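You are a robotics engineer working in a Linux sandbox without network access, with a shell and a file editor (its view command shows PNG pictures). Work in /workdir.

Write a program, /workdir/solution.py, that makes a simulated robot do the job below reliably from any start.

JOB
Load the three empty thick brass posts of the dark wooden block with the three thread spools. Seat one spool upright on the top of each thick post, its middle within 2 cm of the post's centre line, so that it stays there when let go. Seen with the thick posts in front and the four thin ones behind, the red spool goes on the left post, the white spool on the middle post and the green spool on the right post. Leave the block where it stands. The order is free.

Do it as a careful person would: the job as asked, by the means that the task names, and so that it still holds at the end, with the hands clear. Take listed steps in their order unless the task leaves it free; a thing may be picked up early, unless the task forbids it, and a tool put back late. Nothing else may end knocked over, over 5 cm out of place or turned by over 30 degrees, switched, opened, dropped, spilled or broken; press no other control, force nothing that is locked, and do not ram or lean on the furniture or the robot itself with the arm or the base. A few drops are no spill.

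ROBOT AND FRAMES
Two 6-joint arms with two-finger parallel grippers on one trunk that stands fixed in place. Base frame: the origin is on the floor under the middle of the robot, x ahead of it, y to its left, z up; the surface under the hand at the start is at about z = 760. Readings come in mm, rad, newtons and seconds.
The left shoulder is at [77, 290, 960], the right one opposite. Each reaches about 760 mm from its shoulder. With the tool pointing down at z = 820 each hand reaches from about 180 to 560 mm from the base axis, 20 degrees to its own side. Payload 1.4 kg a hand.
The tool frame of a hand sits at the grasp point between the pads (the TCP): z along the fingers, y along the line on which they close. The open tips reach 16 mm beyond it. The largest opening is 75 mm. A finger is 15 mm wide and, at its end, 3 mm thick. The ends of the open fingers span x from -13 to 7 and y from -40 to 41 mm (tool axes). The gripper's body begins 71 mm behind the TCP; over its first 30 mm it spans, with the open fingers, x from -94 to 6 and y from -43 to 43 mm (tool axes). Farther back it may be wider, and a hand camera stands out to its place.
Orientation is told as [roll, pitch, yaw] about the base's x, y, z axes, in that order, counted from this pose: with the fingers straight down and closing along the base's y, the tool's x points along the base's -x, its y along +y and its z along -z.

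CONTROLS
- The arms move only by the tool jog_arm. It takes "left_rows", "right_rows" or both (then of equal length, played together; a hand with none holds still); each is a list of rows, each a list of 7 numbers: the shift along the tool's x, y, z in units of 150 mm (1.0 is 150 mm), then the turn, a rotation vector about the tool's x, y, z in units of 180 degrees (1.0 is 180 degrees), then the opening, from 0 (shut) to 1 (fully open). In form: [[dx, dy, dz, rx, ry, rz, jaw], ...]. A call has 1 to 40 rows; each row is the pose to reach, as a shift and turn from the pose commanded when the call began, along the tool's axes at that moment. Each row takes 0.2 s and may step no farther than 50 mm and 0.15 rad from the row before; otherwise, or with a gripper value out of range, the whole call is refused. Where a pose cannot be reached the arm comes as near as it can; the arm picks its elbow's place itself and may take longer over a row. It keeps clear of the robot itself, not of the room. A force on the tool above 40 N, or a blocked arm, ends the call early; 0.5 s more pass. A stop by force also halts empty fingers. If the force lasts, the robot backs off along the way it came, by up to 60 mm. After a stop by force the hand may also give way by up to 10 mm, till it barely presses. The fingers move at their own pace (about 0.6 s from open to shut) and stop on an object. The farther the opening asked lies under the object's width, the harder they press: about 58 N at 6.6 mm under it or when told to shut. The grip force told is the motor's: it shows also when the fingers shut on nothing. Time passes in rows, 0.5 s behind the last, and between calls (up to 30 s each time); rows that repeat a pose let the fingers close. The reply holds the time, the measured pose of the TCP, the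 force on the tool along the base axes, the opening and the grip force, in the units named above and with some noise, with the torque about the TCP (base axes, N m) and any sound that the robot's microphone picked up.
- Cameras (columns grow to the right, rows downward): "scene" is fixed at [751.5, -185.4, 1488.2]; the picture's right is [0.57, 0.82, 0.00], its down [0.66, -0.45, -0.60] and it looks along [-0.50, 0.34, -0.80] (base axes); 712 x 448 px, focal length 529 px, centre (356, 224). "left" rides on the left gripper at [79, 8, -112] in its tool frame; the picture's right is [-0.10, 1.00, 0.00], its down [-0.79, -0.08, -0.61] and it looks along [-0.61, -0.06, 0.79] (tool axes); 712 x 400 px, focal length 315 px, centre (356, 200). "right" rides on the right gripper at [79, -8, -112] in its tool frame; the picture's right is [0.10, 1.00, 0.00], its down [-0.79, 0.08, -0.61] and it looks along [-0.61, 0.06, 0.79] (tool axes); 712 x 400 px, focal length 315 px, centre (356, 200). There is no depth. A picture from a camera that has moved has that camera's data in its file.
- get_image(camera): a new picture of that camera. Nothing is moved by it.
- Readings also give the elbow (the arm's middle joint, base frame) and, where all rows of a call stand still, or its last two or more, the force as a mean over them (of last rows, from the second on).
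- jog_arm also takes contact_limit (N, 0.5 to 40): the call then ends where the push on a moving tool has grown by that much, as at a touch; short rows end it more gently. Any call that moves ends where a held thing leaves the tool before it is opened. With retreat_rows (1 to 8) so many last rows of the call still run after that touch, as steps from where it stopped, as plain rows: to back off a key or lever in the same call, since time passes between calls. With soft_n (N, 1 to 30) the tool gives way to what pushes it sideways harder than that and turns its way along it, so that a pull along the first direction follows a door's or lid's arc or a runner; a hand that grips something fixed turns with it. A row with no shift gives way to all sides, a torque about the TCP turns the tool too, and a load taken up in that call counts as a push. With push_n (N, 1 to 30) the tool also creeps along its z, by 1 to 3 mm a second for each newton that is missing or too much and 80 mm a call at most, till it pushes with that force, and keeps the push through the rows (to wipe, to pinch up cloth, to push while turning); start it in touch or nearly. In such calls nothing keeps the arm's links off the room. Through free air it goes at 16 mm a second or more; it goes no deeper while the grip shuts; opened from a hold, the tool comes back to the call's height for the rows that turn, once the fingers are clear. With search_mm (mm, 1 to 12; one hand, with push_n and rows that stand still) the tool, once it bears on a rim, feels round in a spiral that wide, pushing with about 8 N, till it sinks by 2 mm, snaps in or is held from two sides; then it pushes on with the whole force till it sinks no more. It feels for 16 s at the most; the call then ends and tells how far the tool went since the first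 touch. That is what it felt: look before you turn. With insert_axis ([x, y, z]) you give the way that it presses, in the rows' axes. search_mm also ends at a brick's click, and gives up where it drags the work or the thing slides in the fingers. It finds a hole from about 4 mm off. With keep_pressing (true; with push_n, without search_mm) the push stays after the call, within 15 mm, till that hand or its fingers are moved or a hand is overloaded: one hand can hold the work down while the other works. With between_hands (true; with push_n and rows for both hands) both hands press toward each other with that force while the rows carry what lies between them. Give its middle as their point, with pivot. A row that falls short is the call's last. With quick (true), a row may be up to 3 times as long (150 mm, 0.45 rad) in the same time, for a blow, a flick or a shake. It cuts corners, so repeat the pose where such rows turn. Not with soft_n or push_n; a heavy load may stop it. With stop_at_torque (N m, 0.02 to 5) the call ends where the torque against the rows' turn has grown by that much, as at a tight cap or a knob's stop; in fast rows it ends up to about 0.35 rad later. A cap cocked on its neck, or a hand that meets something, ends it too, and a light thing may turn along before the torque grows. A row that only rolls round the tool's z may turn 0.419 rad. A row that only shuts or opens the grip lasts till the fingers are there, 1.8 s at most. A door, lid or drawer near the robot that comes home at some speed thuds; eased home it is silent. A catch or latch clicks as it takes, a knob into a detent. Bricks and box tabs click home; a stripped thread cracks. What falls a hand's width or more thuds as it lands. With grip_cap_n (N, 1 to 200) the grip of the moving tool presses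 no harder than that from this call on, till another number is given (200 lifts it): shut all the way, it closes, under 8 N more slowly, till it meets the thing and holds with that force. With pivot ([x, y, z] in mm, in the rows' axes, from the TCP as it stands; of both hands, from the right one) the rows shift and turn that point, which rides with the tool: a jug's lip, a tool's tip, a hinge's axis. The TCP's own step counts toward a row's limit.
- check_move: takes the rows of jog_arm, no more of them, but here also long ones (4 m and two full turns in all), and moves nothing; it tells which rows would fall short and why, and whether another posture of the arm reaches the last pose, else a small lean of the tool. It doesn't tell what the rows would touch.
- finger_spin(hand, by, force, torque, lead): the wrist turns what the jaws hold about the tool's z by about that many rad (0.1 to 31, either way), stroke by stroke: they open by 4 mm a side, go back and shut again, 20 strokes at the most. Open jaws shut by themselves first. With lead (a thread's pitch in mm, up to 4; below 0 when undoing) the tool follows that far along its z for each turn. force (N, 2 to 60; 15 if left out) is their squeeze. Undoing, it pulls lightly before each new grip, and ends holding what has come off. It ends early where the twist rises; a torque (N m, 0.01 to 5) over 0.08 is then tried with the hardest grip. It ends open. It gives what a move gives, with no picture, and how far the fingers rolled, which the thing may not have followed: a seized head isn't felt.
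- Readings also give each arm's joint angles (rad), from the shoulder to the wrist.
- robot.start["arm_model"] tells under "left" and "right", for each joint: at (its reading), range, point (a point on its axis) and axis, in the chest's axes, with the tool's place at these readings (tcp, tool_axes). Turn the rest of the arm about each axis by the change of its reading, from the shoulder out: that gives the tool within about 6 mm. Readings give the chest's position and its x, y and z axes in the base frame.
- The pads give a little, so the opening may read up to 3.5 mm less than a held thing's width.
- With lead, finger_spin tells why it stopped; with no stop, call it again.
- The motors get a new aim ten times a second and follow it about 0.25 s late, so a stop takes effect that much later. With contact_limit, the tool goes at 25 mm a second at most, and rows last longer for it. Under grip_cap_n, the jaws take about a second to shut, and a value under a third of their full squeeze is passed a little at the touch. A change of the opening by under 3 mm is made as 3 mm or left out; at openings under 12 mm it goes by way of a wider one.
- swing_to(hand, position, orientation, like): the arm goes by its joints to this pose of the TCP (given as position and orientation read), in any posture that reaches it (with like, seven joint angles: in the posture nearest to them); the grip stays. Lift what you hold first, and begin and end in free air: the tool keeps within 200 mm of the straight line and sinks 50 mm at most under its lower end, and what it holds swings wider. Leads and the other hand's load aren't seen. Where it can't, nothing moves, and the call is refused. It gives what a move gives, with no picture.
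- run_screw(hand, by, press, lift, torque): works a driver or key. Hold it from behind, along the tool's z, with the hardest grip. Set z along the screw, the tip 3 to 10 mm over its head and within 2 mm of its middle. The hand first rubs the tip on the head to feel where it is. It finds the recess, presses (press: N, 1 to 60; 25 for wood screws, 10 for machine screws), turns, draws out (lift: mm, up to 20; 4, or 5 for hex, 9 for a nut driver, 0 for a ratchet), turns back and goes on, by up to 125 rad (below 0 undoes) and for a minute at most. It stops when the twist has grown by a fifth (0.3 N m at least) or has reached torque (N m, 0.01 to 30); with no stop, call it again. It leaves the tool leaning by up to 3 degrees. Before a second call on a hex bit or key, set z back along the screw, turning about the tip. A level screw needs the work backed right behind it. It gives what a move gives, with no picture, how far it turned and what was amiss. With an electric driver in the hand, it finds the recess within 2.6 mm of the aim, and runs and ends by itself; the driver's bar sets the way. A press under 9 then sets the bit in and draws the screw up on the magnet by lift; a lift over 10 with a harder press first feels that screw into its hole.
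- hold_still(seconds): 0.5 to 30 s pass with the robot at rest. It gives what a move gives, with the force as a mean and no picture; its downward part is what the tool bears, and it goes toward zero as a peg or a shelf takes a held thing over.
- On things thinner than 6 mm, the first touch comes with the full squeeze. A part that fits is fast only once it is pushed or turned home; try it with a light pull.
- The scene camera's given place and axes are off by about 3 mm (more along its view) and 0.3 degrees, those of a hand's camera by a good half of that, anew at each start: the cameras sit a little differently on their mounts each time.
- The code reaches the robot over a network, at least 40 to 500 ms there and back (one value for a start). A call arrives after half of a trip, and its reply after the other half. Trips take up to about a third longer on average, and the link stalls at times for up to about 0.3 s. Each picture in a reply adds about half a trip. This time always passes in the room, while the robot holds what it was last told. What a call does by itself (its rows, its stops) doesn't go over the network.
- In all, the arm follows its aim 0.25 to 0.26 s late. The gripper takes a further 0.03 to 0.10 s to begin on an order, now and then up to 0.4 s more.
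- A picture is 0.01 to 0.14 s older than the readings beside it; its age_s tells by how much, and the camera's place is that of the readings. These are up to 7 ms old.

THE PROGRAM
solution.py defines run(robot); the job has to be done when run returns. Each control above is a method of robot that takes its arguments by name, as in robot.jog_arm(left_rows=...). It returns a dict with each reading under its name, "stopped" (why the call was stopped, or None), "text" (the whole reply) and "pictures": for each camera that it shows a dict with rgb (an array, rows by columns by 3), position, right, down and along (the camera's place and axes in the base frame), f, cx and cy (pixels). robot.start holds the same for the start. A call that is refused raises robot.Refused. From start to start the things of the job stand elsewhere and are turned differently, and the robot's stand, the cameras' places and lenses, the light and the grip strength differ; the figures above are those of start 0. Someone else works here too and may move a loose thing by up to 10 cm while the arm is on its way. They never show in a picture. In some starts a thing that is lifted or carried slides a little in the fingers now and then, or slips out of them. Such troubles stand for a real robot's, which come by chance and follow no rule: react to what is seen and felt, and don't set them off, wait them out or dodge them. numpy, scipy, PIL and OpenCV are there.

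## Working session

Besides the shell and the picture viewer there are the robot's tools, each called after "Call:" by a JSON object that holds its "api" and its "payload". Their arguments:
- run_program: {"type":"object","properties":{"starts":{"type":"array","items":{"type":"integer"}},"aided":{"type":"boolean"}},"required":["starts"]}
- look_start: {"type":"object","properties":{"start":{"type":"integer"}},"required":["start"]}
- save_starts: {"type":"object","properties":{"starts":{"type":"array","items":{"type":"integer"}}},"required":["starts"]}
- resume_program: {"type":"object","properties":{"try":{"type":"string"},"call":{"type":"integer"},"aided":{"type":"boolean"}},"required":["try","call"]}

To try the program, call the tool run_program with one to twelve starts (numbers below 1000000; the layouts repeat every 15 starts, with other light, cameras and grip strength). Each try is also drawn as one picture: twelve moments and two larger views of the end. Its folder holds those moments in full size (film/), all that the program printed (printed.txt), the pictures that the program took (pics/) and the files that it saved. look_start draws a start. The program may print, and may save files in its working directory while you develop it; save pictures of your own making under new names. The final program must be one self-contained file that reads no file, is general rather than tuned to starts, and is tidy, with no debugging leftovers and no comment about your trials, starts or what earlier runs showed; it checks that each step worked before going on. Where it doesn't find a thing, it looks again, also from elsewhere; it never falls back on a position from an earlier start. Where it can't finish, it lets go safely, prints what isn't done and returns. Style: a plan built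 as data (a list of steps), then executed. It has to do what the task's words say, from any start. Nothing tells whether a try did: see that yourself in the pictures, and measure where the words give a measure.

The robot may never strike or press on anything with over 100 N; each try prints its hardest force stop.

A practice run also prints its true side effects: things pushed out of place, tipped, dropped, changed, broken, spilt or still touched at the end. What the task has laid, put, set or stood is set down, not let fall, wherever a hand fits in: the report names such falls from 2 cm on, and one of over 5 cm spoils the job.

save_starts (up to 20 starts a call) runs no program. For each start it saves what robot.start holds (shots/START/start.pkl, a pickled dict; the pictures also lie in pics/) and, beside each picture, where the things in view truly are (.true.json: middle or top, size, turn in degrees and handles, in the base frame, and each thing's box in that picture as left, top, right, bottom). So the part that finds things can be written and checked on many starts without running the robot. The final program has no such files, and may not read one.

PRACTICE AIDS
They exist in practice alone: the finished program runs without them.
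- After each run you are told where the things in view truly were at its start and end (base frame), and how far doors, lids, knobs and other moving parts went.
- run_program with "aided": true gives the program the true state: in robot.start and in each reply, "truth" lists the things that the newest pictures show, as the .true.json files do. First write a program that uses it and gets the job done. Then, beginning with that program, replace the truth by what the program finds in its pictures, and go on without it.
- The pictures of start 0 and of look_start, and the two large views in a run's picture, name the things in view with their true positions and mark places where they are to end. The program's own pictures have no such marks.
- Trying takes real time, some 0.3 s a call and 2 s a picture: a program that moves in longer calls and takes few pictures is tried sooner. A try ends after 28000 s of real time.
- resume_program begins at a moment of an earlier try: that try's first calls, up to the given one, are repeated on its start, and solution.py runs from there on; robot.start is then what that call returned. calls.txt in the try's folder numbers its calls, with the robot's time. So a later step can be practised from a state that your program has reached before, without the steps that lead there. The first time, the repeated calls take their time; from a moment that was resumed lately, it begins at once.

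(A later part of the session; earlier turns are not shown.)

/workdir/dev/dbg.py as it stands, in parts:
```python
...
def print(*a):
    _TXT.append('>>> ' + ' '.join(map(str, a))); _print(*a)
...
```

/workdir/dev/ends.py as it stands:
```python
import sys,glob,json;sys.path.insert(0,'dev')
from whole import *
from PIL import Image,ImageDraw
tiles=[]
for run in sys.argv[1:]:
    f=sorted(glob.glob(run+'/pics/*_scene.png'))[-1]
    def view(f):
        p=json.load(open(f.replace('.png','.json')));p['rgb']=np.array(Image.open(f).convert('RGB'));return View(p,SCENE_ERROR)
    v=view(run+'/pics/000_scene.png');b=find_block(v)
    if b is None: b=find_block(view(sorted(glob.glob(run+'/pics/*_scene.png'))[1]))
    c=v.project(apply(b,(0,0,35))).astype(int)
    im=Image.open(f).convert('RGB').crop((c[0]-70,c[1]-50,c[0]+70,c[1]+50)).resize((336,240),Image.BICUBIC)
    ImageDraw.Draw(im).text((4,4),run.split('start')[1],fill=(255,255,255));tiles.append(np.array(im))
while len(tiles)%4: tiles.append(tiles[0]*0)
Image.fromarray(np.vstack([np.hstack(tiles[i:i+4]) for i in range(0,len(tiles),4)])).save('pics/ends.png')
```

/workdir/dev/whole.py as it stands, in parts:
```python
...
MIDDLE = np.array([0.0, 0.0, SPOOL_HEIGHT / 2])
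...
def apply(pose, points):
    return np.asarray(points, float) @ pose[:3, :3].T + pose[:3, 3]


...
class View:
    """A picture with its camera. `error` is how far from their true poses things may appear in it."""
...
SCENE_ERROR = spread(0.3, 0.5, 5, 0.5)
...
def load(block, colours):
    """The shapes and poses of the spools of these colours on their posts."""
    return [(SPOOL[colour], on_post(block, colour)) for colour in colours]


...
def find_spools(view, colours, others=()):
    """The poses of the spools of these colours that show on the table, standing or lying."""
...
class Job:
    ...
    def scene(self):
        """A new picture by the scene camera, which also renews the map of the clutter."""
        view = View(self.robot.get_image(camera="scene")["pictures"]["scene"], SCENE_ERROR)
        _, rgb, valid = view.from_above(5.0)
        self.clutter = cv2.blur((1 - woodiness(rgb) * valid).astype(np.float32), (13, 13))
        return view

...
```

Call:
{"api": "run_program", "payload": {"starts": [45000,51001,57002,63003,69004,75005,81006,87007]}}

```text
start 45000: the program ran to its end; ended at 153 s after 103 calls; force stops 0; side effects: none; picture: runs/028_start45000/film.png
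truly, at the start (base frame, mm): thread spool middle [436.0, 167.0, 781.0], turned 50.0 degrees; stick pin stand middle [533.0, 17.0, 780.0], turned -85.0 degrees; thread spool middle [434.0, 58.0, 781.0], turned 52.0 degrees; thread spool middle [428.0, -6.0, 781.0], turned -31.0 degrees; spray bottle middle [500.0, 590.0, 895.0], turned 60.0 degrees; sponge middle [450.0, 450.0, 776.0]; glass bead middle [563.0, -102.0, 768.0], turned -90.0 degrees; glass bead middle [564.0, -120.0, 770.0], turned 11.0 degrees; glass bead middle [562.0, -133.0, 768.0], turned -90.0 degrees; glass bead middle [573.0, -110.0, 770.0], turned 69.0 degrees; bead dish middle [575.0, -125.0, 770.0], turned -90.0 degrees; glass bead middle [581.0, -98.0, 768.0], turned -90.0 degrees; glass bead middle [577.0, -152.0, 770.0], turned -55.0 degrees; glass bead middle [581.0, -139.0, 768.0], turned -90.0 degrees; glass bead middle [584.0, -117.0, 768.0], turned -90.0 degrees; glass bead middle [592.0, -104.0, 768.0], turned -90.0 degrees
truly, at the end (base frame, mm): thread spool middle [517.0, 58.0, 817.0], turned 41.0 degrees; stick pin stand middle [533.0, 17.0, 780.0], turned -85.0 degrees; thread spool middle [521.0, 17.0, 817.0], turned 74.0 degrees; thread spool middle [528.0, -25.0, 817.0], turned -28.0 degrees; sponge middle [450.0, 450.0, 776.0]; spray bottle trigger middle [482.0, 558.0, 985.0], turned to -0.0 degrees (shut 0.0, open 20.0); rubber stamp middle [545.0, 221.0, 774.0], turned -87.0 degrees; tassel chain middle [557.0, -356.0, 764.0], turned to 0.0 degrees (shut 0.0, open 75.0); rubber stamp middle [549.0, 173.0, 774.0], turned -98.0 degrees; tassel chain middle [561.0, -347.0, 764.0], turned to 0.0 degrees (shut 0.0, open 75.0); tassel chain middle [555.0, -376.0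, 764.0], turned to 0.0 degrees (shut 0.0, open 75.0); tassel chain middle [559.0, -365.0, 764.0], turned to 0.0 degrees (shut 0.0, open 75.0); tassel chain middle [557.0, -385.0, 764.0], turned to 0.0 degrees (shut 0.0, open 75.0); tassel chain middle [555.0, -404.0, 764.0], turned to 0.0 degrees (shut 0.0, open 75.0); tassel chain middle [558.0, -395.0, 764.0], turned to 0.0 degrees (shut 0.0, open 75.0); clasp swivel middle [521.0, -471.0, 761.0], turned to 0.0 degrees (shut 0.0, open 360.0)
truly, parts that move: tassel chain turns from 0 (shut) to 75 (open) degrees: 0 at the start, 0 to 0 on the way, 0 at the end; tassel chain turns from 0 (shut) to 75 (open) degrees: 0 at the start, 0 to 0 on the way, 0 at the end; tassel chain turns from 0 (shut) to 75 (open) degrees: 0 at the start, 0 to 0 on the way, 0 at the end; tassel pack lid turns from 0 (shut) to 168 (open) degrees: -0 at the start, -0 to -0 on the way, -0 at the end; tassel chain turns from 0 (shut) to 75 (open) degrees: 0 at the start, 0 to 0 on the way, 0 at the end; tassel chain turns from 0 (shut) to 75 (open) degrees: 0 at the start, 0 to 0 on the way, 0 at the end; tassel chain turns from 0 (shut) to 75 (open) degrees: 0 at the start, 0 to 0 on the way, 0 at the end; tassel chain turns from 0 (shut) to 75 (open) degrees: 0 at the start, 0 to 0 on the way, 0 at the end
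All three spools are seated.

start 51001: the program ran to its end; ended at 125 s after 98 calls; force stops 0; side effects: none; picture: runs/028_start51001/film.png
truly, at the start (base frame, mm): thread spool middle [387.0, 78.0, 781.0], turned -27.0 degrees; stick pin stand middle [502.0, -38.0, 780.0], turned -90.0 degrees; thread spool middle [402.0, 6.0, 781.0], turned -118.0 degrees; thread spool middle [400.0, -89.0, 781.0], turned 180.0 degrees; rubber stamp middle [499.0, 123.0, 774.0], turned -98.0 degrees; rubber stamp middle [495.0, 75.0, 774.0], turned -84.0 degrees; rubber stamp middle [495.0, 171.0, 774.0], turned -87.0 degrees; sponge middle [400.0, 400.0, 776.0]; pin clutch middle [543.0, -54.0, 763.0], turned -90.0 degrees; leaf charm middle [594.0, 32.0, 765.0], turned -151.0 degrees; pin clutch middle [539.0, -70.0, 763.0], turned -87.0 degrees; flower charm middle [587.0, 2.0, 766.0], turned -61.0 degrees; card blank middle [615.0, 140.0, 760.0], turned -94.0 degrees; pin clutch middle [540.0, -91.0, 763.0], turned -81.0 degrees; charm dish middle [605.0, 12.0, 770.0], turned -90.0 degrees; glass bead middle [513.0, -152.0, 768.0], turned -90.0 degrees
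truly, at the end (base frame, mm): thread spool middle [490.0, 5.0, 817.0], turned -23.0 degrees; stick pin stand middle [502.0, -38.0, 780.0], turned -90.0 degrees; thread spool middle [489.0, -37.0, 817.0], turned -108.0 degrees; thread spool middle [492.0, -80.0, 817.0], turned 174.0 degrees; sponge middle [400.0, 400.0, 776.0]; spray bottle trigger middle [432.0, 508.0, 985.0], turned to -0.0 degrees (shut 0.0, open 20.0); rubber stamp middle [495.0, 171.0, 774.0], turned -87.0 degrees; spray bottle middle [450.0, 540.0, 895.0], turned 60.0 degrees; glass bead middle [512.0, -182.0, 768.0], turned -90.0 degrees; tassel chain middle [511.0, -397.0, 764.0], turned to 0.0 degrees (shut 0.0, open 75.0); tassel chain middle [507.0, -406.0, 764.0], turned to 0.0 degrees (shut 0.0, open 75.0); glass bead middle [514.0, -170.0, 770.0], turned 11.0 degrees; glass bead middle [527.0, -202.0, 770.0], turned -55.0 degrees; tassel chain middle [509.0, -415.0, 764.0], turned to 0.0 degrees (shut 0.0, open 75.0); rubber stamp middle [499.0, 123.0, 774.0], turned -98.0 degrees; card blank middle [538.0, -295.0, 760.0], turned -88.0 degrees
truly, parts that move: tassel chain turns from 0 (shut) to 75 (open) degrees: 0 at the start, 0 to 0 on the way, 0 at the end; tassel chain turns from 0 (shut) to 75 (open) degrees: 0 at the start, 0 to 0 on the way, 0 at the end; tassel chain turns from 0 (shut) to 75 (open) degrees: 0 at the start, 0 to 0 on the way, 0 at the end; tassel chain turns from 0 (shut) to 75 (open) degrees: 0 at the start, 0 to 0 on the way, 0 at the end; spray bottle trigger turns from 0 (shut) to 20 (open) degrees: -0 at the start, -0 to -0 on the way, -0 at the end
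Setback: the white spool is no longer where it was.
All three spools are seated.

start 57002: the program ran to its end; ended at 155 s after 108 calls; force stops 0; side effects: none; picture: runs/028_start57002/film.png
truly, at the start (base frame, mm): thread spool middle [400.0, 90.0, 781.0], turned 110.0 degrees; stick pin stand middle [502.0, 12.0, 780.0], turned -90.0 degrees; thread spool middle [404.0, 28.0, 781.0], turned 46.0 degrees; thread spool middle [381.0, -113.0, 781.0], turned -79.0 degrees; rubber stamp middle [495.0, 125.0, 774.0], turned -84.0 degrees; rubber stamp middle [499.0, 173.0, 774.0], turned -98.0 degrees; rubber stamp middle [495.0, 221.0, 774.0], turned -87.0 degrees; glass bead middle [512.0, -133.0, 768.0], turned -90.0 degrees; glass bead middle [514.0, -120.0, 770.0], turned 11.0 degrees; glass bead middle [513.0, -102.0, 768.0], turned -90.0 degrees; glass bead middle [523.0, -110.0, 770.0], turned 69.0 degrees; bead dish middle [525.0, -125.0, 770.0], turned -90.0 degrees; glass bead middle [527.0, -152.0, 770.0], turned -55.0 degrees; glass bead middle [531.0, -139.0, 768.0], turned -90.0 degrees; glass bead middle [531.0, -98.0, 768.0], turned -90.0 degrees; glass bead middle [534.0, -117.0, 768.0], turned -90.0 degrees
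truly, at the end (base frame, mm): thread spool middle [491.0, 53.0, 817.0], turned 103.0 degrees; stick pin stand middle [502.0, 12.0, 780.0], turned -90.0 degrees; thread spool middle [491.0, 12.0, 817.0], turned 27.0 degrees; thread spool middle [491.0, -31.0, 817.0], turned -61.0 degrees; sponge middle [400.0, 450.0, 776.0]; spray bottle trigger middle [432.0, 558.0, 985.0], turned to -0.0 degrees (shut 0.0, open 20.0); rubber stamp middle [495.0, 221.0, 774.0], turned -87.0 degrees; tassel chain middle [507.0, -356.0, 764.0], turned to 0.0 degrees (shut 0.0, open 75.0); tassel chain middle [511.0, -347.0, 764.0], turned to 0.0 degrees (shut 0.0, open 75.0); rubber stamp middle [499.0, 173.0, 774.0], turned -98.0 degrees; tassel chain middle [505.0, -376.0, 764.0], turned to 0.0 degrees (shut 0.0, open 75.0); tassel chain middle [509.0, -365.0, 764.0], turned to 0.0 degrees (shut 0.0, open 75.0); tassel chain middle [507.0, -385.0, 764.0], turned to 0.0 degrees (shut 0.0, open 75.0); tassel chain middle [508.0, -395.0, 764.0], turned to 0.0 degrees (shut 0.0, open 75.0); tassel chain middle [505.0, -404.0, 764.0], turned to 0.0 degrees (shut 0.0, open 75.0); tassel chain middle [526.0, -357.0, 764.0], turned to 0.0 degrees (shut 0.0, open 75.0)
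truly, parts that move: tassel chain turns from 0 (shut) to 75 (open) degrees: 0 at the start, 0 to 0 on the way, 0 at the end; tassel chain turns from 0 (shut) to 75 (open) degrees: 0 at the start, 0 to 0 on the way, 0 at the end; tassel chain turns from 0 (shut) to 75 (open) degrees: 0 at the start, 0 to 0 on the way, 0 at the end; tassel chain turns from 0 (shut) to 75 (open) degrees: 0 at the start, 0 to 0 on the way, 0 at the end; tassel chain turns from 0 (shut) to 75 (open) degrees: 0 at the start, 0 to 0 on the way, 0 at the end; tassel chain turns from 0 (shut) to 75 (open) degrees: 0 at the start, 0 to 0 on the way, 0 at the end; tassel chain turns from 0 (shut) to 75 (open) degrees: 0 at the start, 0 to 0 on the way, 0 at the end; tassel chain turns from 0 (shut) to 75 (open) degrees: 0 at the start, 0 to 0 on the way, 0 at the end
All three spools are seated.

start 63003: the program ran to its end; ended at 131 s after 95 calls; force stops 0; side effects: none; picture: runs/028_start63003/film.png
truly, at the start (base frame, mm): thread spool middle [359.0, 121.0, 781.0], turned -54.0 degrees; stick pin stand middle [452.0, -38.0, 780.0], turned -90.0 degrees; thread spool middle [363.0, 63.0, 781.0], turned 35.0 degrees; thread spool middle [358.0, -69.0, 781.0], turned -37.0 degrees; glass bead middle [462.0, -183.0, 768.0], turned -90.0 degrees; glass bead middle [464.0, -170.0, 770.0], turned 11.0 degrees; glass bead middle [463.0, -152.0, 768.0], turned -90.0 degrees; glass bead middle [473.0, -160.0, 770.0], turned 69.0 degrees; glass bead middle [477.0, -202.0, 770.0], turned -55.0 degrees; bead dish middle [475.0, -175.0, 770.0], turned -90.0 degrees; glass bead middle [481.0, -189.0, 768.0], turned -90.0 degrees; glass bead middle [484.0, -167.0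, 768.0], turned -90.0 degrees; glass bead middle [481.0, -148.0, 768.0], turned -90.0 degrees; glass bead middle [494.0, -189.0, 770.0], turned 38.0 degrees; glass bead middle [492.0, -154.0, 768.0], turned -90.0 degrees; glass bead middle [497.0, -166.0, 770.0], turned -82.0 degrees
truly, at the end (base frame, mm): thread spool middle [441.0, 4.0, 817.0], turned -57.0 degrees; stick pin stand middle [452.0, -38.0, 780.0], turned -90.0 degrees; thread spool middle [442.0, -38.0, 817.0], turned 12.0 degrees; thread spool middle [441.0, -80.0, 817.0], turned -31.0 degrees; sponge middle [350.0, 400.0, 776.0]; spray bottle trigger middle [382.0, 508.0, 985.0], turned to -0.0 degrees (shut 0.0, open 20.0); rubber stamp middle [445.0, 171.0, 774.0], turned -87.0 degrees; glass bead middle [462.0, -183.0, 768.0], turned -90.0 degrees; glass bead middle [477.0, -202.0, 770.0], turned -55.0 degrees; tassel chain middle [461.0, -397.0, 764.0], turned to 0.0 degrees (shut 0.0, open 75.0); tassel chain middle [457.0, -406.0, 764.0], turned to 0.0 degrees (shut 0.0, open 75.0); spray bottle middle [400.0, 540.0, 895.0], turned 60.0 degrees; glass bead middle [464.0, -170.0, 770.0], turned 11.0 degrees; card blank middle [488.0, -295.0, 760.0], turned -88.0 degrees; tassel chain middle [459.0, -415.0, 764.0], turned to 0.0 degrees (shut 0.0, open 75.0); glass bead middle [481.0, -189.0, 768.0], turned -90.0 degrees
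truly, parts that move: tassel chain turns from 0 (shut) to 75 (open) degrees: 0 at the start, 0 to 0 on the way, 0 at the end; tassel chain turns from 0 (shut) to 75 (open) degrees: 0 at the start, 0 to 0 on the way, 0 at the end; tassel chain turns from 0 (shut) to 75 (open) degrees: 0 at the start, 0 to 0 on the way, 0 at the end; tassel chain turns from 0 (shut) to 75 (open) degrees: 0 at the start, 0 to 0 on the way, 0 at the end; spray bottle trigger turns from 0 (shut) to 20 (open) degrees: -0 at the start, -0 to -0 on the way, -0 at the end; tassel chain turns from 0 (shut) to 75 (open) degrees: 0 at the start, 0 to 0 on the way, 0 at the end
All three spools are seated.

start 69004: the program ran to its end; ended at 126 s after 92 calls; force stops 0; side effects: none; picture: runs/028_start69004/film.png
truly, at the start (base frame, mm): thread spool middle [363.0, 82.0, 781.0], turned -103.0 degrees; stick pin stand middle [452.0, -38.0, 780.0], turned -90.0 degrees; thread spool middle [350.0, 8.0, 781.0], turned 105.0 degrees; thread spool middle [353.0, -142.0, 781.0], turned -96.0 degrees; rubber stamp middle [449.0, 123.0, 774.0], turned -98.0 degrees; rubber stamp middle [445.0, 75.0, 774.0], turned -84.0 degrees; rubber stamp middle [445.0, 171.0, 774.0], turned -87.0 degrees; glass bead middle [464.0, -170.0, 770.0], turned 11.0 degrees; glass bead middle [463.0, -152.0, 768.0], turned -90.0 degrees; glass bead middle [462.0, -183.0, 768.0], turned -90.0 degrees; glass bead middle [473.0, -160.0, 770.0], turned 69.0 degrees; bead dish middle [475.0, -175.0, 770.0], turned -90.0 degrees; glass bead middle [481.0, -148.0, 768.0], turned -90.0 degrees; glass bead middle [477.0, -202.0, 770.0], turned -55.0 degrees; glass bead middle [481.0, -189.0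, 768.0], turned -90.0 degrees; glass bead middle [484.0, -167.0, 768.0], turned -90.0 degrees
truly, at the end (base frame, mm): thread spool middle [442.0, 3.0, 817.0], turned -93.0 degrees; stick pin stand middle [452.0, -38.0, 780.0], turned -90.0 degrees; thread spool middle [441.0, -38.0, 817.0], turned 93.0 degrees; thread spool middle [440.0, -81.0, 817.0], turned -86.0 degrees; spray bottle trigger middle [382.0, 508.0, 985.0], turned to -0.0 degrees (shut 0.0, open 20.0); sponge middle [350.0, 400.0, 776.0]; rubber stamp middle [445.0, 171.0, 774.0], turned -87.0 degrees; glass bead middle [462.0, -183.0, 768.0], turned -90.0 degrees; tassel chain middle [461.0, -397.0, 764.0], turned to 0.0 degrees (shut 0.0, open 75.0); tassel chain middle [457.0, -406.0, 764.0], turned to 0.0 degrees (shut 0.0, open 75.0); glass bead middle [477.0, -202.0, 770.0], turned -55.0 degrees; card blank middle [488.0, -295.0, 760.0], turned -88.0 degrees; glass bead middle [464.0, -170.0, 770.0], turned 11.0 degrees; spray bottle middle [400.0, 540.0, 895.0], turned 60.0 degrees; tassel chain middle [459.0, -415.0, 764.0], turned to 0.0 degrees (shut 0.0, open 75.0); tassel chain middle [455.0, -426.0, 764.0], turned to 0.0 degrees (shut 0.0, open 75.0)
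truly, parts that move: spray bottle trigger turns from 0 (shut) to 20 (open) degrees: -0 at the start, -0 to -0 on the way, -0 at the end; tassel chain turns from 0 (shut) to 75 (open) degrees: 0 at the start, 0 to 0 on the way, 0 at the end; tassel chain turns from 0 (shut) to 75 (open) degrees: 0 at the start, 0 to 0 on the way, 0 at the end; tassel chain turns from 0 (shut) to 75 (open) degrees: 0 at the start, 0 to 0 on the way, 0 at the end; tassel chain turns from 0 (shut) to 75 (open) degrees: 0 at the start, 0 to 0 on the way, 0 at the end; tassel pack lid turns from 0 (shut) to 168 (open) degrees: -0 at the start, -0 to -0 on the way, -0 at the end
All three spools are seated.

start 75005: the program ran to its end; ended at 145 s after 104 calls; force stops 0; side effects: none; picture: runs/028_start75005/film.png
truly, at the start (base frame, mm): thread spool middle [408.0, 62.0, 781.0], turned -145.0 degrees; stick pin stand middle [502.0, -88.0, 780.0], turned -90.0 degrees; thread spool middle [386.0, -68.0, 781.0], turned 134.0 degrees; thread spool middle [392.0, -175.0, 781.0], turned -71.0 degrees; spray bottle middle [450.0, 490.0, 895.0], turned 60.0 degrees; sponge middle [400.0, 350.0, 776.0]; glass bead middle [512.0, -233.0, 768.0], turned -90.0 degrees; glass bead middle [514.0, -220.0, 770.0], turned 11.0 degrees; glass bead middle [513.0, -202.0, 768.0], turned -90.0 degrees; glass bead middle [523.0, -210.0, 770.0], turned 69.0 degrees; bead dish middle [525.0, -225.0, 770.0], turned -90.0 degrees; glass bead middle [527.0, -252.0, 770.0], turned -55.0 degrees; glass bead middle [531.0, -239.0, 768.0], turned -90.0 degrees; glass bead middle [531.0, -198.0, 768.0], turned -90.0 degrees; glass bead middle [534.0, -217.0, 768.0], turned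 -90.0 degrees; glass bead middle [544.0, -239.0, 770.0], turned 38.0 degrees
truly, at the end (base frame, mm): thread spool middle [492.0, -48.0, 817.0], turned -158.0 degrees; stick pin stand middle [502.0, -88.0, 780.0], turned -90.0 degrees; thread spool middle [491.0, -88.0, 817.0], turned 136.0 degrees; thread spool middle [492.0, -130.0, 817.0], turned -75.0 degrees; spray bottle trigger middle [432.0, 458.0, 985.0], turned to -0.0 degrees (shut 0.0, open 20.0); sponge middle [400.0, 350.0, 776.0]; spray bottle middle [450.0, 490.0, 895.0], turned 60.0 degrees; glass bead middle [512.0, -233.0, 768.0], turned -90.0 degrees; glass bead middle [514.0, -220.0, 770.0], turned 11.0 degrees; glass bead middle [513.0, -202.0, 768.0], turned -90.0 degrees; glass bead middle [527.0, -252.0, 770.0], turned -55.0 degrees; glass bead middle [523.0, -210.0, 770.0], turned 69.0 degrees; bead dish middle [525.0, -225.0, 770.0], turned -90.0 degrees; glass bead middle [531.0, -239.0, 768.0], turned -90.0 degrees; rubber stamp middle [495.0, 121.0, 774.0], turned -87.0 degrees; glass bead middle [534.0, -217.0, 768.0], turned -90.0 degrees
truly, parts that move: spray bottle trigger turns from 0 (shut) to 20 (open) degrees: -0 at the start, -0 to -0 on the way, -0 at the end
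All three spools are seated.

start 81006: the program ran to its end; ended at 133 s after 101 calls; force stops 0; side effects: none; picture: runs/028_start81006/film.png
truly, at the start (base frame, mm): thread spool middle [299.0, 36.0, 781.0], turned 31.0 degrees; stick pin stand middle [452.0, -88.0, 780.0], turned -90.0 degrees; thread spool middle [328.0, -51.0, 781.0], turned 149.0 degrees; thread spool middle [328.0, -97.0, 781.0], turned 175.0 degrees; glass bead middle [463.0, -202.0, 768.0], turned -90.0 degrees; glass bead middle [464.0, -220.0, 770.0], turned 11.0 degrees; glass bead middle [462.0, -233.0, 768.0], turned -90.0 degrees; glass bead middle [473.0, -210.0, 770.0], turned 69.0 degrees; glass bead middle [481.0, -198.0, 768.0], turned -90.0 degrees; bead dish middle [475.0, -225.0, 770.0], turned -90.0 degrees; glass bead middle [484.0, -217.0, 768.0], turned -90.0 degrees; glass bead middle [477.0, -252.0, 770.0], turned -55.0 degrees; glass bead middle [481.0, -239.0, 768.0], turned -90.0 degrees; glass bead middle [492.0, -204.0, 768.0], turned -90.0 degrees; glass bead middle [497.0, -216.0, 770.0], turned -82.0 degrees; glass bead middle [494.0, -239.0, 770.0], turned 38.0 degrees
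truly, at the end (base frame, mm): thread spool middle [442.0, -46.0, 817.0], turned 42.0 degrees; stick pin stand middle [452.0, -88.0, 780.0], turned -90.0 degrees; thread spool middle [441.0, -88.0, 817.0], turned -165.0 degrees; thread spool middle [442.0, -130.0, 817.0], turned 172.0 degrees; spray bottle trigger middle [382.0, 458.0, 985.0], turned to -0.0 degrees (shut 0.0, open 20.0); sponge middle [350.0, 350.0, 776.0]; spray bottle middle [400.0, 490.0, 895.0], turned 60.0 degrees; glass bead middle [462.0, -233.0, 768.0], turned -90.0 degrees; glass bead middle [464.0, -220.0, 770.0], turned 11.0 degrees; glass bead middle [477.0, -252.0, 770.0], turned -55.0 degrees; glass bead middle [463.0, -202.0, 768.0], turned -90.0 degrees; glass bead middle [473.0, -210.0, 770.0], turned 69.0 degrees; glass bead middle [481.0, -239.0, 768.0], turned -90.0 degrees; bead dish middle [475.0, -225.0, 770.0], turned -90.0 degrees; glass bead middle [484.0, -217.0, 768.0], turned -90.0 degrees; glass bead middle [494.0, -239.0, 770.0], turned 38.0 degrees
truly, parts that move: spray bottle trigger turns from 0 (shut) to 20 (open) degrees: -0 at the start, -0 to -0 on the way, -0 at the end
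All three spools are seated.

start 87007: the program ran to its end; ended at 129 s after 91 calls; force stops 0; side effects: none; picture: runs/028_start87007/film.png
truly, at the start (base frame, mm): thread spool middle [331.0, 91.0, 781.0], turned -115.0 degrees; stick pin stand middle [452.0, 12.0, 780.0], turned -90.0 degrees; thread spool middle [346.0, 23.0, 781.0], turned -78.0 degrees; thread spool middle [355.0, -54.0, 781.0], turned -150.0 degrees; rubber stamp middle [449.0, 173.0, 774.0], turned -98.0 degrees; rubber stamp middle [445.0, 125.0, 774.0], turned -84.0 degrees; rubber stamp middle [445.0, 221.0, 774.0], turned -87.0 degrees; glass bead middle [463.0, -102.0, 768.0], turned -90.0 degrees; glass bead middle [464.0, -120.0, 770.0], turned 11.0 degrees; glass bead middle [462.0, -133.0, 768.0], turned -90.0 degrees; glass bead middle [473.0, -110.0, 770.0], turned 69.0 degrees; glass bead middle [481.0, -98.0, 768.0], turned -90.0 degrees; bead dish middle [475.0, -125.0, 770.0], turned -90.0 degrees; glass bead middle [484.0, -117.0, 768.0], turned -90.0 degrees; glass bead middle [477.0, -152.0, 770.0], turned -55.0 degrees; glass bead middle [481.0, -139.0, 768.0], turned -90.0 degrees
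truly, at the end (base frame, mm): thread spool middle [442.0, 54.0, 817.0], turned -125.0 degrees; stick pin stand middle [452.0, 12.0, 780.0], turned -90.0 degrees; thread spool middle [442.0, 11.0, 817.0], turned -98.0 degrees; thread spool middle [441.0, -30.0, 817.0], turned -150.0 degrees; sponge middle [350.0, 450.0, 776.0]; rubber stamp middle [445.0, 221.0, 774.0], turned -87.0 degrees; spray bottle trigger middle [382.0, 558.0, 985.0], turned to -0.0 degrees (shut 0.0, open 20.0); tassel chain middle [457.0, -356.0, 764.0], turned to 0.0 degrees (shut 0.0, open 75.0); tassel chain middle [461.0, -347.0, 764.0], turned to 0.0 degrees (shut 0.0, open 75.0); rubber stamp middle [449.0, 173.0, 774.0], turned -98.0 degrees; tassel chain middle [459.0, -365.0, 764.0], turned to 0.0 degrees (shut 0.0, open 75.0); tassel chain middle [455.0, -376.0, 764.0], turned to 0.0 degrees (shut 0.0, open 75.0); tassel chain middle [457.0, -385.0, 764.0], turned to 0.0 degrees (shut 0.0, open 75.0); tassel chain middle [458.0, -395.0, 764.0], turned to 0.0 degrees (shut 0.0, open 75.0); tassel chain middle [476.0, -357.0, 764.0], turned to 0.0 degrees (shut 0.0, open 75.0); tassel chain middle [455.0, -404.0, 764.0], turned to 0.0 degrees (shut 0.0, open 75.0)
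truly, parts that move: spray bottle trigger turns from 0 (shut) to 20 (open) degrees: -0 at the start, -0 to -0 on the way, -0 at the end; tassel chain turns from 0 (shut) to 75 (open) degrees: 0 at the start, 0 to 0 on the way, 0 at the end; tassel chain turns from 0 (shut) to 75 (open) degrees: 0 at the start, 0 to 0 on the way, 0 at the end; tassel chain turns from 0 (shut) to 75 (open) degrees: 0 at the start, 0 to 0 on the way, 0 at the end; tassel chain turns from 0 (shut) to 75 (open) degrees: 0 at the start, 0 to 0 on the way, 0 at the end; tassel chain turns from 0 (shut) to 75 (open) degrees: 0 at the start, 0 to 0 on the way, 0 at the end; tassel chain turns from 0 (shut) to 75 (open) degrees: 0 at the start, 0 to 0 on the way, 0 at the end; tassel chain turns from 0 (shut) to 75 (open) degrees: 0 at the start, 0 to 0 on the way, 0 at the end
All three spools are seated.
```

Call:
{"api": "run_program", "payload": {"starts": [93008,99009,105010,111011,117012,123013,129014]}}

```text
start 93008: the program ran to its end; ended at 125 s after 101 calls; force stops 0; side effects: none; picture: runs/029_start93008/film.png
truly, at the start (base frame, mm): thread spool middle [387.0, 52.0, 781.0], turned 111.0 degrees; stick pin stand middle [502.0, -38.0, 780.0], turned -90.0 degrees; thread spool middle [387.0, -68.0, 781.0], turned 10.0 degrees; thread spool middle [362.0, -161.0, 781.0], turned 179.0 degrees; rubber stamp middle [499.0, 123.0, 774.0], turned -98.0 degrees; rubber stamp middle [495.0, 75.0, 774.0], turned -84.0 degrees; glass bead middle [512.0, -183.0, 768.0], turned -90.0 degrees; rubber stamp middle [495.0, 171.0, 774.0], turned -87.0 degrees; glass bead middle [514.0, -170.0, 770.0], turned 11.0 degrees; glass bead middle [527.0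, -202.0, 770.0], turned -55.0 degrees; glass bead middle [513.0, -152.0, 768.0], turned -90.0 degrees; glass bead middle [531.0, -189.0, 768.0], turned -90.0 degrees; bead dish middle [525.0, -175.0, 770.0], turned -90.0 degrees; glass bead middle [523.0, -160.0, 770.0], turned 69.0 degrees; glass bead middle [544.0, -189.0, 770.0], turned 38.0 degrees; glass bead middle [534.0, -167.0, 768.0], turned -90.0 degrees
truly, at the end (base frame, mm): thread spool middle [491.0, 3.0, 817.0], turned 103.0 degrees; stick pin stand middle [502.0, -38.0, 780.0], turned -90.0 degrees; thread spool middle [492.0, -38.0, 817.0], turned 10.0 degrees; thread spool middle [491.0, -80.0, 817.0], turned 168.0 degrees; sponge middle [400.0, 400.0, 776.0]; spray bottle trigger middle [432.0, 508.0, 985.0], turned to -0.0 degrees (shut 0.0, open 20.0); rubber stamp middle [495.0, 171.0, 774.0], turned -87.0 degrees; spray bottle middle [450.0, 540.0, 895.0], turned 60.0 degrees; glass bead middle [512.0, -183.0, 768.0], turned -90.0 degrees; tassel chain middle [511.0, -397.0, 764.0], turned to 0.0 degrees (shut 0.0, open 75.0); tassel chain middle [507.0, -406.0, 764.0], turned to 0.0 degrees (shut 0.0, open 75.0); glass bead middle [514.0, -170.0, 770.0], turned 11.0 degrees; glass bead middle [527.0, -202.0, 770.0], turned -55.0 degrees; tassel chain middle [509.0, -415.0, 764.0], turned to 0.0 degrees (shut 0.0, open 75.0); tassel chain middle [505.0, -426.0, 764.0], turned to 0.0 degrees (shut 0.0, open 75.0); card blank middle [538.0, -295.0, 760.0], turned -88.0 degrees
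truly, parts that move: tassel chain turns from 0 (shut) to 75 (open) degrees: 0 at the start, 0 to 0 on the way, 0 at the end; tassel chain turns from 0 (shut) to 75 (open) degrees: 0 at the start, 0 to 0 on the way, 0 at the end; tassel chain turns from 0 (shut) to 75 (open) degrees: 0 at the start, 0 to 0 on the way, 0 at the end; tassel chain turns from 0 (shut) to 75 (open) degrees: 0 at the start, 0 to 0 on the way, 0 at the end; spray bottle trigger turns from 0 (shut) to 20 (open) degrees: -0 at the start, -0 to -0 on the way, -0 at the end
All three spools are seated.

start 99009: the program ran to its end; ended at 128 s after 94 calls; force stops 0; side effects: none; picture: runs/029_start99009/film.png
truly, at the start (base frame, mm): thread spool middle [397.0, -10.0, 781.0], turned 146.0 degrees; stick pin stand middle [502.0, -88.0, 780.0], turned -90.0 degrees; thread spool middle [380.0, -128.0, 781.0], turned -74.0 degrees; thread spool middle [369.0, -188.0, 781.0], turned -154.0 degrees; spray bottle middle [450.0, 490.0, 895.0], turned 60.0 degrees; sponge middle [400.0, 350.0, 776.0]; glass bead middle [512.0, -233.0, 768.0], turned -90.0 degrees; glass bead middle [514.0, -220.0, 770.0], turned 11.0 degrees; glass bead middle [513.0, -202.0, 768.0], turned -90.0 degrees; glass bead middle [523.0, -210.0, 770.0], turned 69.0 degrees; glass bead middle [527.0, -252.0, 770.0], turned -55.0 degrees; bead dish middle [525.0, -225.0, 770.0], turned -90.0 degrees; glass bead middle [531.0, -239.0, 768.0], turned -90.0 degrees; glass bead middle [531.0, -198.0, 768.0], turned -90.0 degrees; glass bead middle [534.0, -217.0, 768.0], turned -90.0 degrees; glass bead middle [544.0, -239.0, 770.0], turned 38.0 degrees
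truly, at the end (base frame, mm): thread spool middle [491.0, -47.0, 817.0], turned 141.0 degrees; stick pin stand middle [502.0, -88.0, 780.0], turned -90.0 degrees; thread spool middle [490.0, -88.0, 817.0], turned -52.0 degrees; thread spool middle [491.0, -129.0, 817.0], turned -147.0 degrees; spray bottle trigger middle [432.0, 458.0, 985.0], turned to -0.0 degrees (shut 0.0, open 20.0); sponge middle [400.0, 350.0, 776.0]; spray bottle middle [450.0, 490.0, 895.0], turned 60.0 degrees; glass bead middle [512.0, -233.0, 768.0], turned -90.0 degrees; glass bead middle [514.0, -220.0, 770.0], turned 11.0 degrees; glass bead middle [513.0, -202.0, 768.0], turned -90.0 degrees; glass bead middle [527.0, -252.0, 770.0], turned -55.0 degrees; glass bead middle [523.0, -210.0, 770.0], turned 69.0 degrees; bead dish middle [525.0, -225.0, 770.0], turned -90.0 degrees; glass bead middle [531.0, -239.0, 768.0], turned -90.0 degrees; glass bead middle [534.0, -217.0, 768.0], turned -90.0 degrees; rubber stamp middle [495.0, 121.0, 774.0], turned -87.0 degrees
truly, parts that move: spray bottle trigger turns from 0 (shut) to 20 (open) degrees: -0 at the start, -0 to -0 on the way, -0 at the end
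All three spools are seated.

start 105010: the program ran to its end; ended at 122 s after 93 calls; force stops 0; side effects: none; picture: runs/029_start105010/film.png
truly, at the start (base frame, mm): thread spool middle [377.0, -13.0, 781.0], turned 57.0 degrees; stick pin stand middle [502.0, -88.0, 780.0], turned -90.0 degrees; thread spool middle [406.0, -85.0, 781.0], turned 66.0 degrees; thread spool middle [415.0, -195.0, 781.0], turned -164.0 degrees; rubber stamp middle [495.0, 25.0, 774.0], turned -84.0 degrees; rubber stamp middle [499.0, 73.0, 774.0], turned -98.0 degrees; rubber stamp middle [495.0, 121.0, 774.0], turned -87.0 degrees; glass bead middle [513.0, -202.0, 768.0], turned -90.0 degrees; glass bead middle [514.0, -220.0, 770.0], turned 11.0 degrees; glass bead middle [512.0, -233.0, 768.0], turned -90.0 degrees; glass bead middle [523.0, -210.0, 770.0], turned 69.0 degrees; glass bead middle [531.0, -198.0, 768.0], turned -90.0 degrees; bead dish middle [525.0, -225.0, 770.0], turned -90.0 degrees; glass bead middle [534.0, -217.0, 768.0], turned -90.0 degrees; glass bead middle [527.0, -252.0, 770.0], turned -55.0 degrees; glass bead middle [531.0, -239.0, 768.0], turned -90.0 degrees
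truly, at the end (base frame, mm): thread spool middle [491.0, -48.0, 817.0], turned 52.0 degrees; stick pin stand middle [502.0, -88.0, 780.0], turned -90.0 degrees; thread spool middle [490.0, -88.0, 817.0], turned 62.0 degrees; thread spool middle [492.0, -129.0, 817.0], turned -175.0 degrees; spray bottle trigger middle [432.0, 458.0, 985.0], turned to -0.0 degrees (shut 0.0, open 20.0); sponge middle [400.0, 350.0, 776.0]; spray bottle middle [450.0, 490.0, 895.0], turned 60.0 degrees; glass bead middle [512.0, -233.0, 768.0], turned -90.0 degrees; glass bead middle [514.0, -220.0, 770.0], turned 11.0 degrees; glass bead middle [513.0, -202.0, 768.0], turned -90.0 degrees; glass bead middle [527.0, -252.0, 770.0], turned -55.0 degrees; glass bead middle [523.0, -210.0, 770.0], turned 69.0 degrees; bead dish middle [525.0, -225.0, 770.0], turned -90.0 degrees; glass bead middle [531.0, -239.0, 768.0], turned -90.0 degrees; glass bead middle [534.0, -217.0, 768.0], turned -90.0 degrees; glass bead middle [531.0, -198.0, 768.0], turned -90.0 degrees
truly, parts that move: spray bottle trigger turns from 0 (shut) to 20 (open) degrees: -0 at the start, -0 to -0 on the way, -0 at the end
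All three spools are seated.

start 111011: the program ran to its end; ended at 162 s after 127 calls; force stops 0; side effects: none; picture: runs/029_start111011/film.png
truly, at the start (base frame, mm): thread spool middle [480.0, 26.0, 781.0], turned -89.0 degrees; stick pin stand middle [552.0, 12.0, 780.0], turned -90.0 degrees; thread spool middle [459.0, -50.0, 781.0], turned -147.0 degrees; thread spool middle [467.0, -122.0, 781.0], turned -108.0 degrees; glass bead middle [562.0, -133.0, 768.0], turned -90.0 degrees; glass bead middle [564.0, -120.0, 770.0], turned 11.0 degrees; glass bead middle [563.0, -102.0, 768.0], turned -90.0 degrees; glass bead middle [577.0, -152.0, 770.0], turned -55.0 degrees; glass bead middle [573.0, -110.0, 770.0], turned 69.0 degrees; rubber stamp middle [545.0, 125.0, 774.0], turned -84.0 degrees; bead dish middle [575.0, -125.0, 770.0], turned -90.0 degrees; glass bead middle [581.0, -139.0, 768.0], turned -90.0 degrees; rubber stamp middle [549.0, 173.0, 774.0], turned -98.0 degrees; glass bead middle [584.0, -117.0, 768.0], turned -90.0 degrees; glass bead middle [581.0, -98.0, 768.0], turned -90.0 degrees; rubber stamp middle [545.0, 221.0, 774.0], turned -87.0 degrees
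truly, at the end (base frame, mm): thread spool middle [541.0, 55.0, 817.0], turned -141.0 degrees; stick pin stand middle [552.0, 12.0, 780.0], turned -90.0 degrees; thread spool middle [541.0, 12.0, 817.0], turned -155.0 degrees; thread spool middle [542.0, -29.0, 817.0], turned -108.0 degrees; sponge middle [450.0, 450.0, 776.0]; spray bottle trigger middle [482.0, 558.0, 985.0], turned to -0.0 degrees (shut 0.0, open 20.0); rubber stamp middle [545.0, 221.0, 774.0], turned -87.0 degrees; tassel chain middle [557.0, -356.0, 764.0], turned to 0.0 degrees (shut 0.0, open 75.0); rubber stamp middle [549.0, 173.0, 774.0], turned -98.0 degrees; tassel chain middle [561.0, -347.0, 764.0], turned to 0.0 degrees (shut 0.0, open 75.0); tassel chain middle [555.0, -376.0, 764.0], turned to 0.0 degrees (shut 0.0, open 75.0); tassel chain middle [559.0, -365.0, 764.0], turned to 0.0 degrees (shut 0.0, open 75.0); tassel chain middle [557.0, -385.0, 764.0], turned to 0.0 degrees (shut 0.0, open 75.0); tassel chain middle [555.0, -404.0, 764.0], turned to 0.0 degrees (shut 0.0, open 75.0); tassel chain middle [558.0, -395.0, 764.0], turned to 0.0 degrees (shut 0.0, open 75.0); clasp swivel middle [521.0, -471.0, 761.0], turned to 0.0 degrees (shut 0.0, open 360.0)
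truly, parts that move: tassel chain turns from 0 (shut) to 75 (open) degrees: 0 at the start, 0 to 0 on the way, 0 at the end; tassel chain turns from 0 (shut) to 75 (open) degrees: 0 at the start, 0 to 0 on the way, 0 at the end; tassel chain turns from 0 (shut) to 75 (open) degrees: 0 at the start, 0 to 0 on the way, 0 at the end; tassel chain turns from 0 (shut) to 75 (open) degrees: 0 at the start, 0 to 0 on the way, 0 at the end; tassel chain turns from 0 (shut) to 75 (open) degrees: 0 at the start, 0 to 0 on the way, 0 at the end; tassel chain turns from 0 (shut) to 75 (open) degrees: 0 at the start, 0 to 0 on the way, 0 at the end; tassel chain turns from 0 (shut) to 75 (open) degrees: 0 at the start, 0 to 0 on the way, 0 at the end; clasp swivel turns from 0 (shut) to 360 (open) degrees: 0 at the start, 0 to 0 on the way, 0 at the end
All three spools are seated.

start 117012: the program ran to its end; ended at 138 s after 119 calls; force stops 0; side effects: none; picture: runs/029_start117012/film.png
truly, at the start (base frame, mm): thread spool middle [386.0, -2.0, 781.0], turned 176.0 degrees; stick pin stand middle [502.0, -88.0, 780.0], turned -90.0 degrees; thread spool middle [407.0, -83.0, 781.0], turned 23.0 degrees; thread spool middle [393.0, -152.0, 781.0], turned -118.0 degrees; rubber stamp middle [495.0, 121.0, 774.0], turned -87.0 degrees; rubber stamp middle [499.0, 73.0, 774.0], turned -98.0 degrees; rubber stamp middle [495.0, 25.0, 774.0], turned -84.0 degrees; sponge middle [400.0, 350.0, 776.0]; glass bead middle [513.0, -202.0, 768.0], turned -90.0 degrees; glass bead middle [514.0, -220.0, 770.0], turned 11.0 degrees; glass bead middle [512.0, -233.0, 768.0], turned -90.0 degrees; glass bead middle [523.0, -210.0, 770.0], turned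 69.0 degrees; glass bead middle [531.0, -198.0, 768.0], turned -90.0 degrees; bead dish middle [525.0, -225.0, 770.0], turned -90.0 degrees; glass bead middle [534.0, -217.0, 768.0], turned -90.0 degrees; glass bead middle [527.0, -252.0, 770.0], turned -55.0 degrees
truly, at the end (base frame, mm): thread spool middle [492.0, -48.0, 817.0], turned 167.0 degrees; stick pin stand middle [502.0, -88.0, 780.0], turned -90.0 degrees; thread spool middle [492.0, -89.0, 817.0], turned 20.0 degrees; thread spool middle [491.0, -130.0, 817.0], turned -120.0 degrees; spray bottle trigger middle [432.0, 458.0, 985.0], turned to -0.0 degrees (shut 0.0, open 20.0); sponge middle [400.0, 350.0, 776.0]; spray bottle middle [450.0, 490.0, 895.0], turned 60.0 degrees; glass bead middle [512.0, -233.0, 768.0], turned -90.0 degrees; glass bead middle [514.0, -220.0, 770.0], turned 11.0 degrees; glass bead middle [513.0, -202.0, 768.0], turned -90.0 degrees; glass bead middle [527.0, -252.0, 770.0], turned -55.0 degrees; glass bead middle [523.0, -210.0, 770.0], turned 69.0 degrees; bead dish middle [525.0, -225.0, 770.0], turned -90.0 degrees; glass bead middle [531.0, -239.0, 768.0], turned -90.0 degrees; rubber stamp middle [495.0, 121.0, 774.0], turned -87.0 degrees; glass bead middle [534.0, -217.0, 768.0], turned -90.0 degrees
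truly, parts that move: spray bottle trigger turns from 0 (shut) to 20 (open) degrees: -0 at the start, -0 to -0 on the way, -0 at the end
Setback: the red spool is no longer where it was.
All three spools are seated.

start 123013: the program ran to its end; ended at 164 s after 107 calls; force stops 0; side effects: none; picture: runs/029_start123013/film.png
truly, at the start (base frame, mm): thread spool middle [422.0, 173.0, 781.0], turned 125.0 degrees; stick pin stand middle [552.0, 12.0, 780.0], turned -90.0 degrees; thread spool middle [448.0, 21.0, 781.0], turned -74.0 degrees; thread spool middle [425.0, -85.0, 781.0], turned -175.0 degrees; glass bead middle [563.0, -102.0, 768.0], turned -90.0 degrees; glass bead middle [564.0, -120.0, 770.0], turned 11.0 degrees; glass bead middle [562.0, -133.0, 768.0], turned -90.0 degrees; glass bead middle [573.0, -110.0, 770.0], turned 69.0 degrees; bead dish middle [575.0, -125.0, 770.0], turned -90.0 degrees; glass bead middle [581.0, -98.0, 768.0], turned -90.0 degrees; glass bead middle [577.0, -152.0, 770.0], turned -55.0 degrees; glass bead middle [584.0, -117.0, 768.0], turned -90.0 degrees; glass bead middle [581.0, -139.0, 768.0], turned -90.0 degrees; glass bead middle [592.0, -104.0, 768.0], turned -90.0 degrees; pin clutch middle [590.0, -42.0, 763.0], turned -81.0 degrees; glass bead middle [597.0, -116.0, 770.0], turned -82.0 degrees
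truly, at the end (base frame, mm): thread spool middle [541.0, 53.0, 817.0], turned 132.0 degrees; stick pin stand middle [552.0, 12.0, 780.0], turned -90.0 degrees; thread spool middle [542.0, 13.0, 817.0], turned -71.0 degrees; thread spool middle [541.0, -29.0, 817.0], turned -177.0 degrees; sponge middle [450.0, 450.0, 776.0]; spray bottle trigger middle [482.0, 558.0, 985.0], turned to -0.0 degrees (shut 0.0, open 20.0); rubber stamp middle [545.0, 221.0, 774.0], turned -87.0 degrees; tassel chain middle [557.0, -356.0, 764.0], turned to 0.0 degrees (shut 0.0, open 75.0); tassel chain middle [561.0, -347.0, 764.0], turned to 0.0 degrees (shut 0.0, open 75.0); rubber stamp middle [549.0, 173.0, 774.0], turned -98.0 degrees; tassel chain middle [555.0, -376.0, 764.0], turned to 0.0 degrees (shut 0.0, open 75.0); tassel chain middle [559.0, -365.0, 764.0], turned to 0.0 degrees (shut 0.0, open 75.0); tassel chain middle [557.0, -385.0, 764.0], turned to 0.0 degrees (shut 0.0, open 75.0); tassel chain middle [555.0, -404.0, 764.0], turned to 0.0 degrees (shut 0.0, open 75.0); tassel chain middle [558.0, -395.0, 764.0], turned to 0.0 degrees (shut 0.0, open 75.0); clasp swivel middle [521.0, -471.0, 761.0], turned to 0.0 degrees (shut 0.0, open 360.0)
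truly, parts that move: tassel chain turns from 0 (shut) to 75 (open) degrees: 0 at the start, 0 to 0 on the way, 0 at the end; tassel chain turns from 0 (shut) to 75 (open) degrees: 0 at the start, 0 to 0 on the way, 0 at the end; tassel chain turns from 0 (shut) to 75 (open) degrees: 0 at the start, 0 to 0 on the way, 0 at the end; tassel chain turns from 0 (shut) to 75 (open) degrees: 0 at the start, 0 to 0 on the way, 0 at the end; tassel chain turns from 0 (shut) to 75 (open) degrees: 0 at the start, 0 to 0 on the way, 0 at the end; tassel chain turns from 0 (shut) to 75 (open) degrees: 0 at the start, 0 to 0 on the way, 0 at the end; tassel chain turns from 0 (shut) to 75 (open) degrees: 0 at the start, 0 to 0 on the way, 0 at the end; clasp swivel turns from 0 (shut) to 360 (open) degrees: 0 at the start, 0 to 0 on the way, 0 at the end
Setback: the red spool is no longer where it was.
All three spools are seated.

start 129014: the program ran to its end; ended at 165 s after 106 calls; force stops 0; side effects: none; picture: runs/029_start129014/film.png
truly, at the start (base frame, mm): thread spool middle [417.0, 48.0, 781.0], turned -154.0 degrees; stick pin stand middle [552.0, -38.0, 780.0], turned -90.0 degrees; thread spool middle [433.0, -3.0, 781.0], turned 20.0 degrees; thread spool middle [443.0, -85.0, 781.0], turned 122.0 degrees; rubber stamp middle [545.0, 171.0, 774.0], turned -87.0 degrees; rubber stamp middle [549.0, 123.0, 774.0], turned -98.0 degrees; rubber stamp middle [545.0, 75.0, 774.0], turned -84.0 degrees; sponge middle [450.0, 400.0, 776.0]; glass bead middle [563.0, -152.0, 768.0], turned -90.0 degrees; glass bead middle [564.0, -170.0, 770.0], turned 11.0 degrees; glass bead middle [562.0, -183.0, 768.0], turned -90.0 degrees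; spray bottle trigger middle [482.0, 508.0, 985.0], turned to -0.0 degrees (shut 0.0, open 20.0); glass bead middle [573.0, -160.0, 770.0], turned 69.0 degrees; pin clutch middle [593.0, -54.0, 763.0], turned -90.0 degrees; glass bead middle [581.0, -148.0, 768.0], turned -90.0 degrees; bead dish middle [575.0, -175.0, 770.0], turned -90.0 degrees
truly, at the end (base frame, mm): thread spool middle [540.0, 4.0, 817.0], turned -149.0 degrees; stick pin stand middle [552.0, -38.0, 780.0], turned -90.0 degrees; thread spool middle [540.0, -37.0, 817.0], turned -81.0 degrees; thread spool middle [541.0, -80.0, 817.0], turned 121.0 degrees; sponge middle [450.0, 400.0, 776.0]; spray bottle trigger middle [482.0, 508.0, 985.0], turned to -0.0 degrees (shut 0.0, open 20.0); spray bottle middle [500.0, 540.0, 895.0], turned 60.0 degrees; rubber stamp middle [545.0, 171.0, 774.0], turned -87.0 degrees; glass bead middle [562.0, -183.0, 768.0], turned -90.0 degrees; tassel chain middle [557.0, -406.0, 764.0], turned to 0.0 degrees (shut 0.0, open 75.0); tassel chain middle [561.0, -397.0, 764.0], turned to 0.0 degrees (shut 0.0, open 75.0); tassel chain middle [559.0, -415.0, 764.0], turned to 0.0 degrees (shut 0.0, open 75.0); glass bead middle [564.0, -170.0, 770.0], turned 11.0 degrees; tassel chain middle [555.0, -426.0, 764.0], turned to 0.0 degrees (shut 0.0, open 75.0); rubber stamp middle [549.0, 123.0, 774.0], turned -98.0 degrees; tassel chain middle [557.0, -435.0, 764.0], turned to 0.0 degrees (shut 0.0, open 75.0)
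truly, parts that move: spray bottle trigger turns from 0 (shut) to 20 (open) degrees: -0 at the start, -0 to -0 on the way, -0 at the end; tassel chain turns from 0 (shut) to 75 (open) degrees: 0 at the start, 0 to 0 on the way, 0 at the end; tassel chain turns from 0 (shut) to 75 (open) degrees: 0 at the start, 0 to 0 on the way, 0 at the end; tassel chain turns from 0 (shut) to 75 (open) degrees: 0 at the start, 0 to 0 on the way, 0 at the end; tassel chain turns from 0 (shut) to 75 (open) degrees: 0 at the start, 0 to 0 on the way, 0 at the end; tassel pack lid turns from 0 (shut) to 168 (open) degrees: -0 at the start, -0 to -0 on the way, -0 at the end; tassel chain turns from 0 (shut) to 75 (open) degrees: 0 at the start, 0 to 0 on the way, 0 at the end
All three spools are seated.
```

```bash
cd /workdir; python3 dev/ends.py runs/028_start* runs/029_start*; cat > /tmp/t.py <<'EOF'
import sys,json,glob;sys.path.insert(0,'dev')
from whole import *
from PIL import Image
def view(f):
    j=json.load(open(f.replace('.png','.json'))); j['rgb']=np.array(Image.open(f).convert('RGB')); return View(j,SCENE_ERROR)
for r,c in (('028_start51001','white'),('029_start117012','red'),('029_start123013','red')):
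    o=[]
    for f in sorted(glob.glob(f'runs/{r}/pics/*scene.png'))[1:7]:
        s=find_spools(view(f),[c]); o.append(f.split('/')[-1][:3]+':'+(str(apply(s[c],MIDDLE)[:2].round()) if s else '-'))
    print(r,c,*o)
EOF
python3 /tmp/t.py; cmp solution.py dev/final_v3.py && cmp solution.py runs/029_start129014/solution.py && echo same
```

```text
028_start51001 white 003:[400.  15.] 006:[410.  31.] 008:[445.  82.] 011:[445.  82.] 043:[460. -17.] 046:[460. -17.]
029_start117012 red 003:[378.   0.] 006:[378.   0.] 046:[378.   0.] 048:[383.  41.] 050:[387.  69.] 052:[387.  69.]
029_start123013 red 003:[422. 172.] 006:[422. 172.] 040:[422. 172.] 042:- 044:[370. 143.] 047:[370. 143.]
same
```

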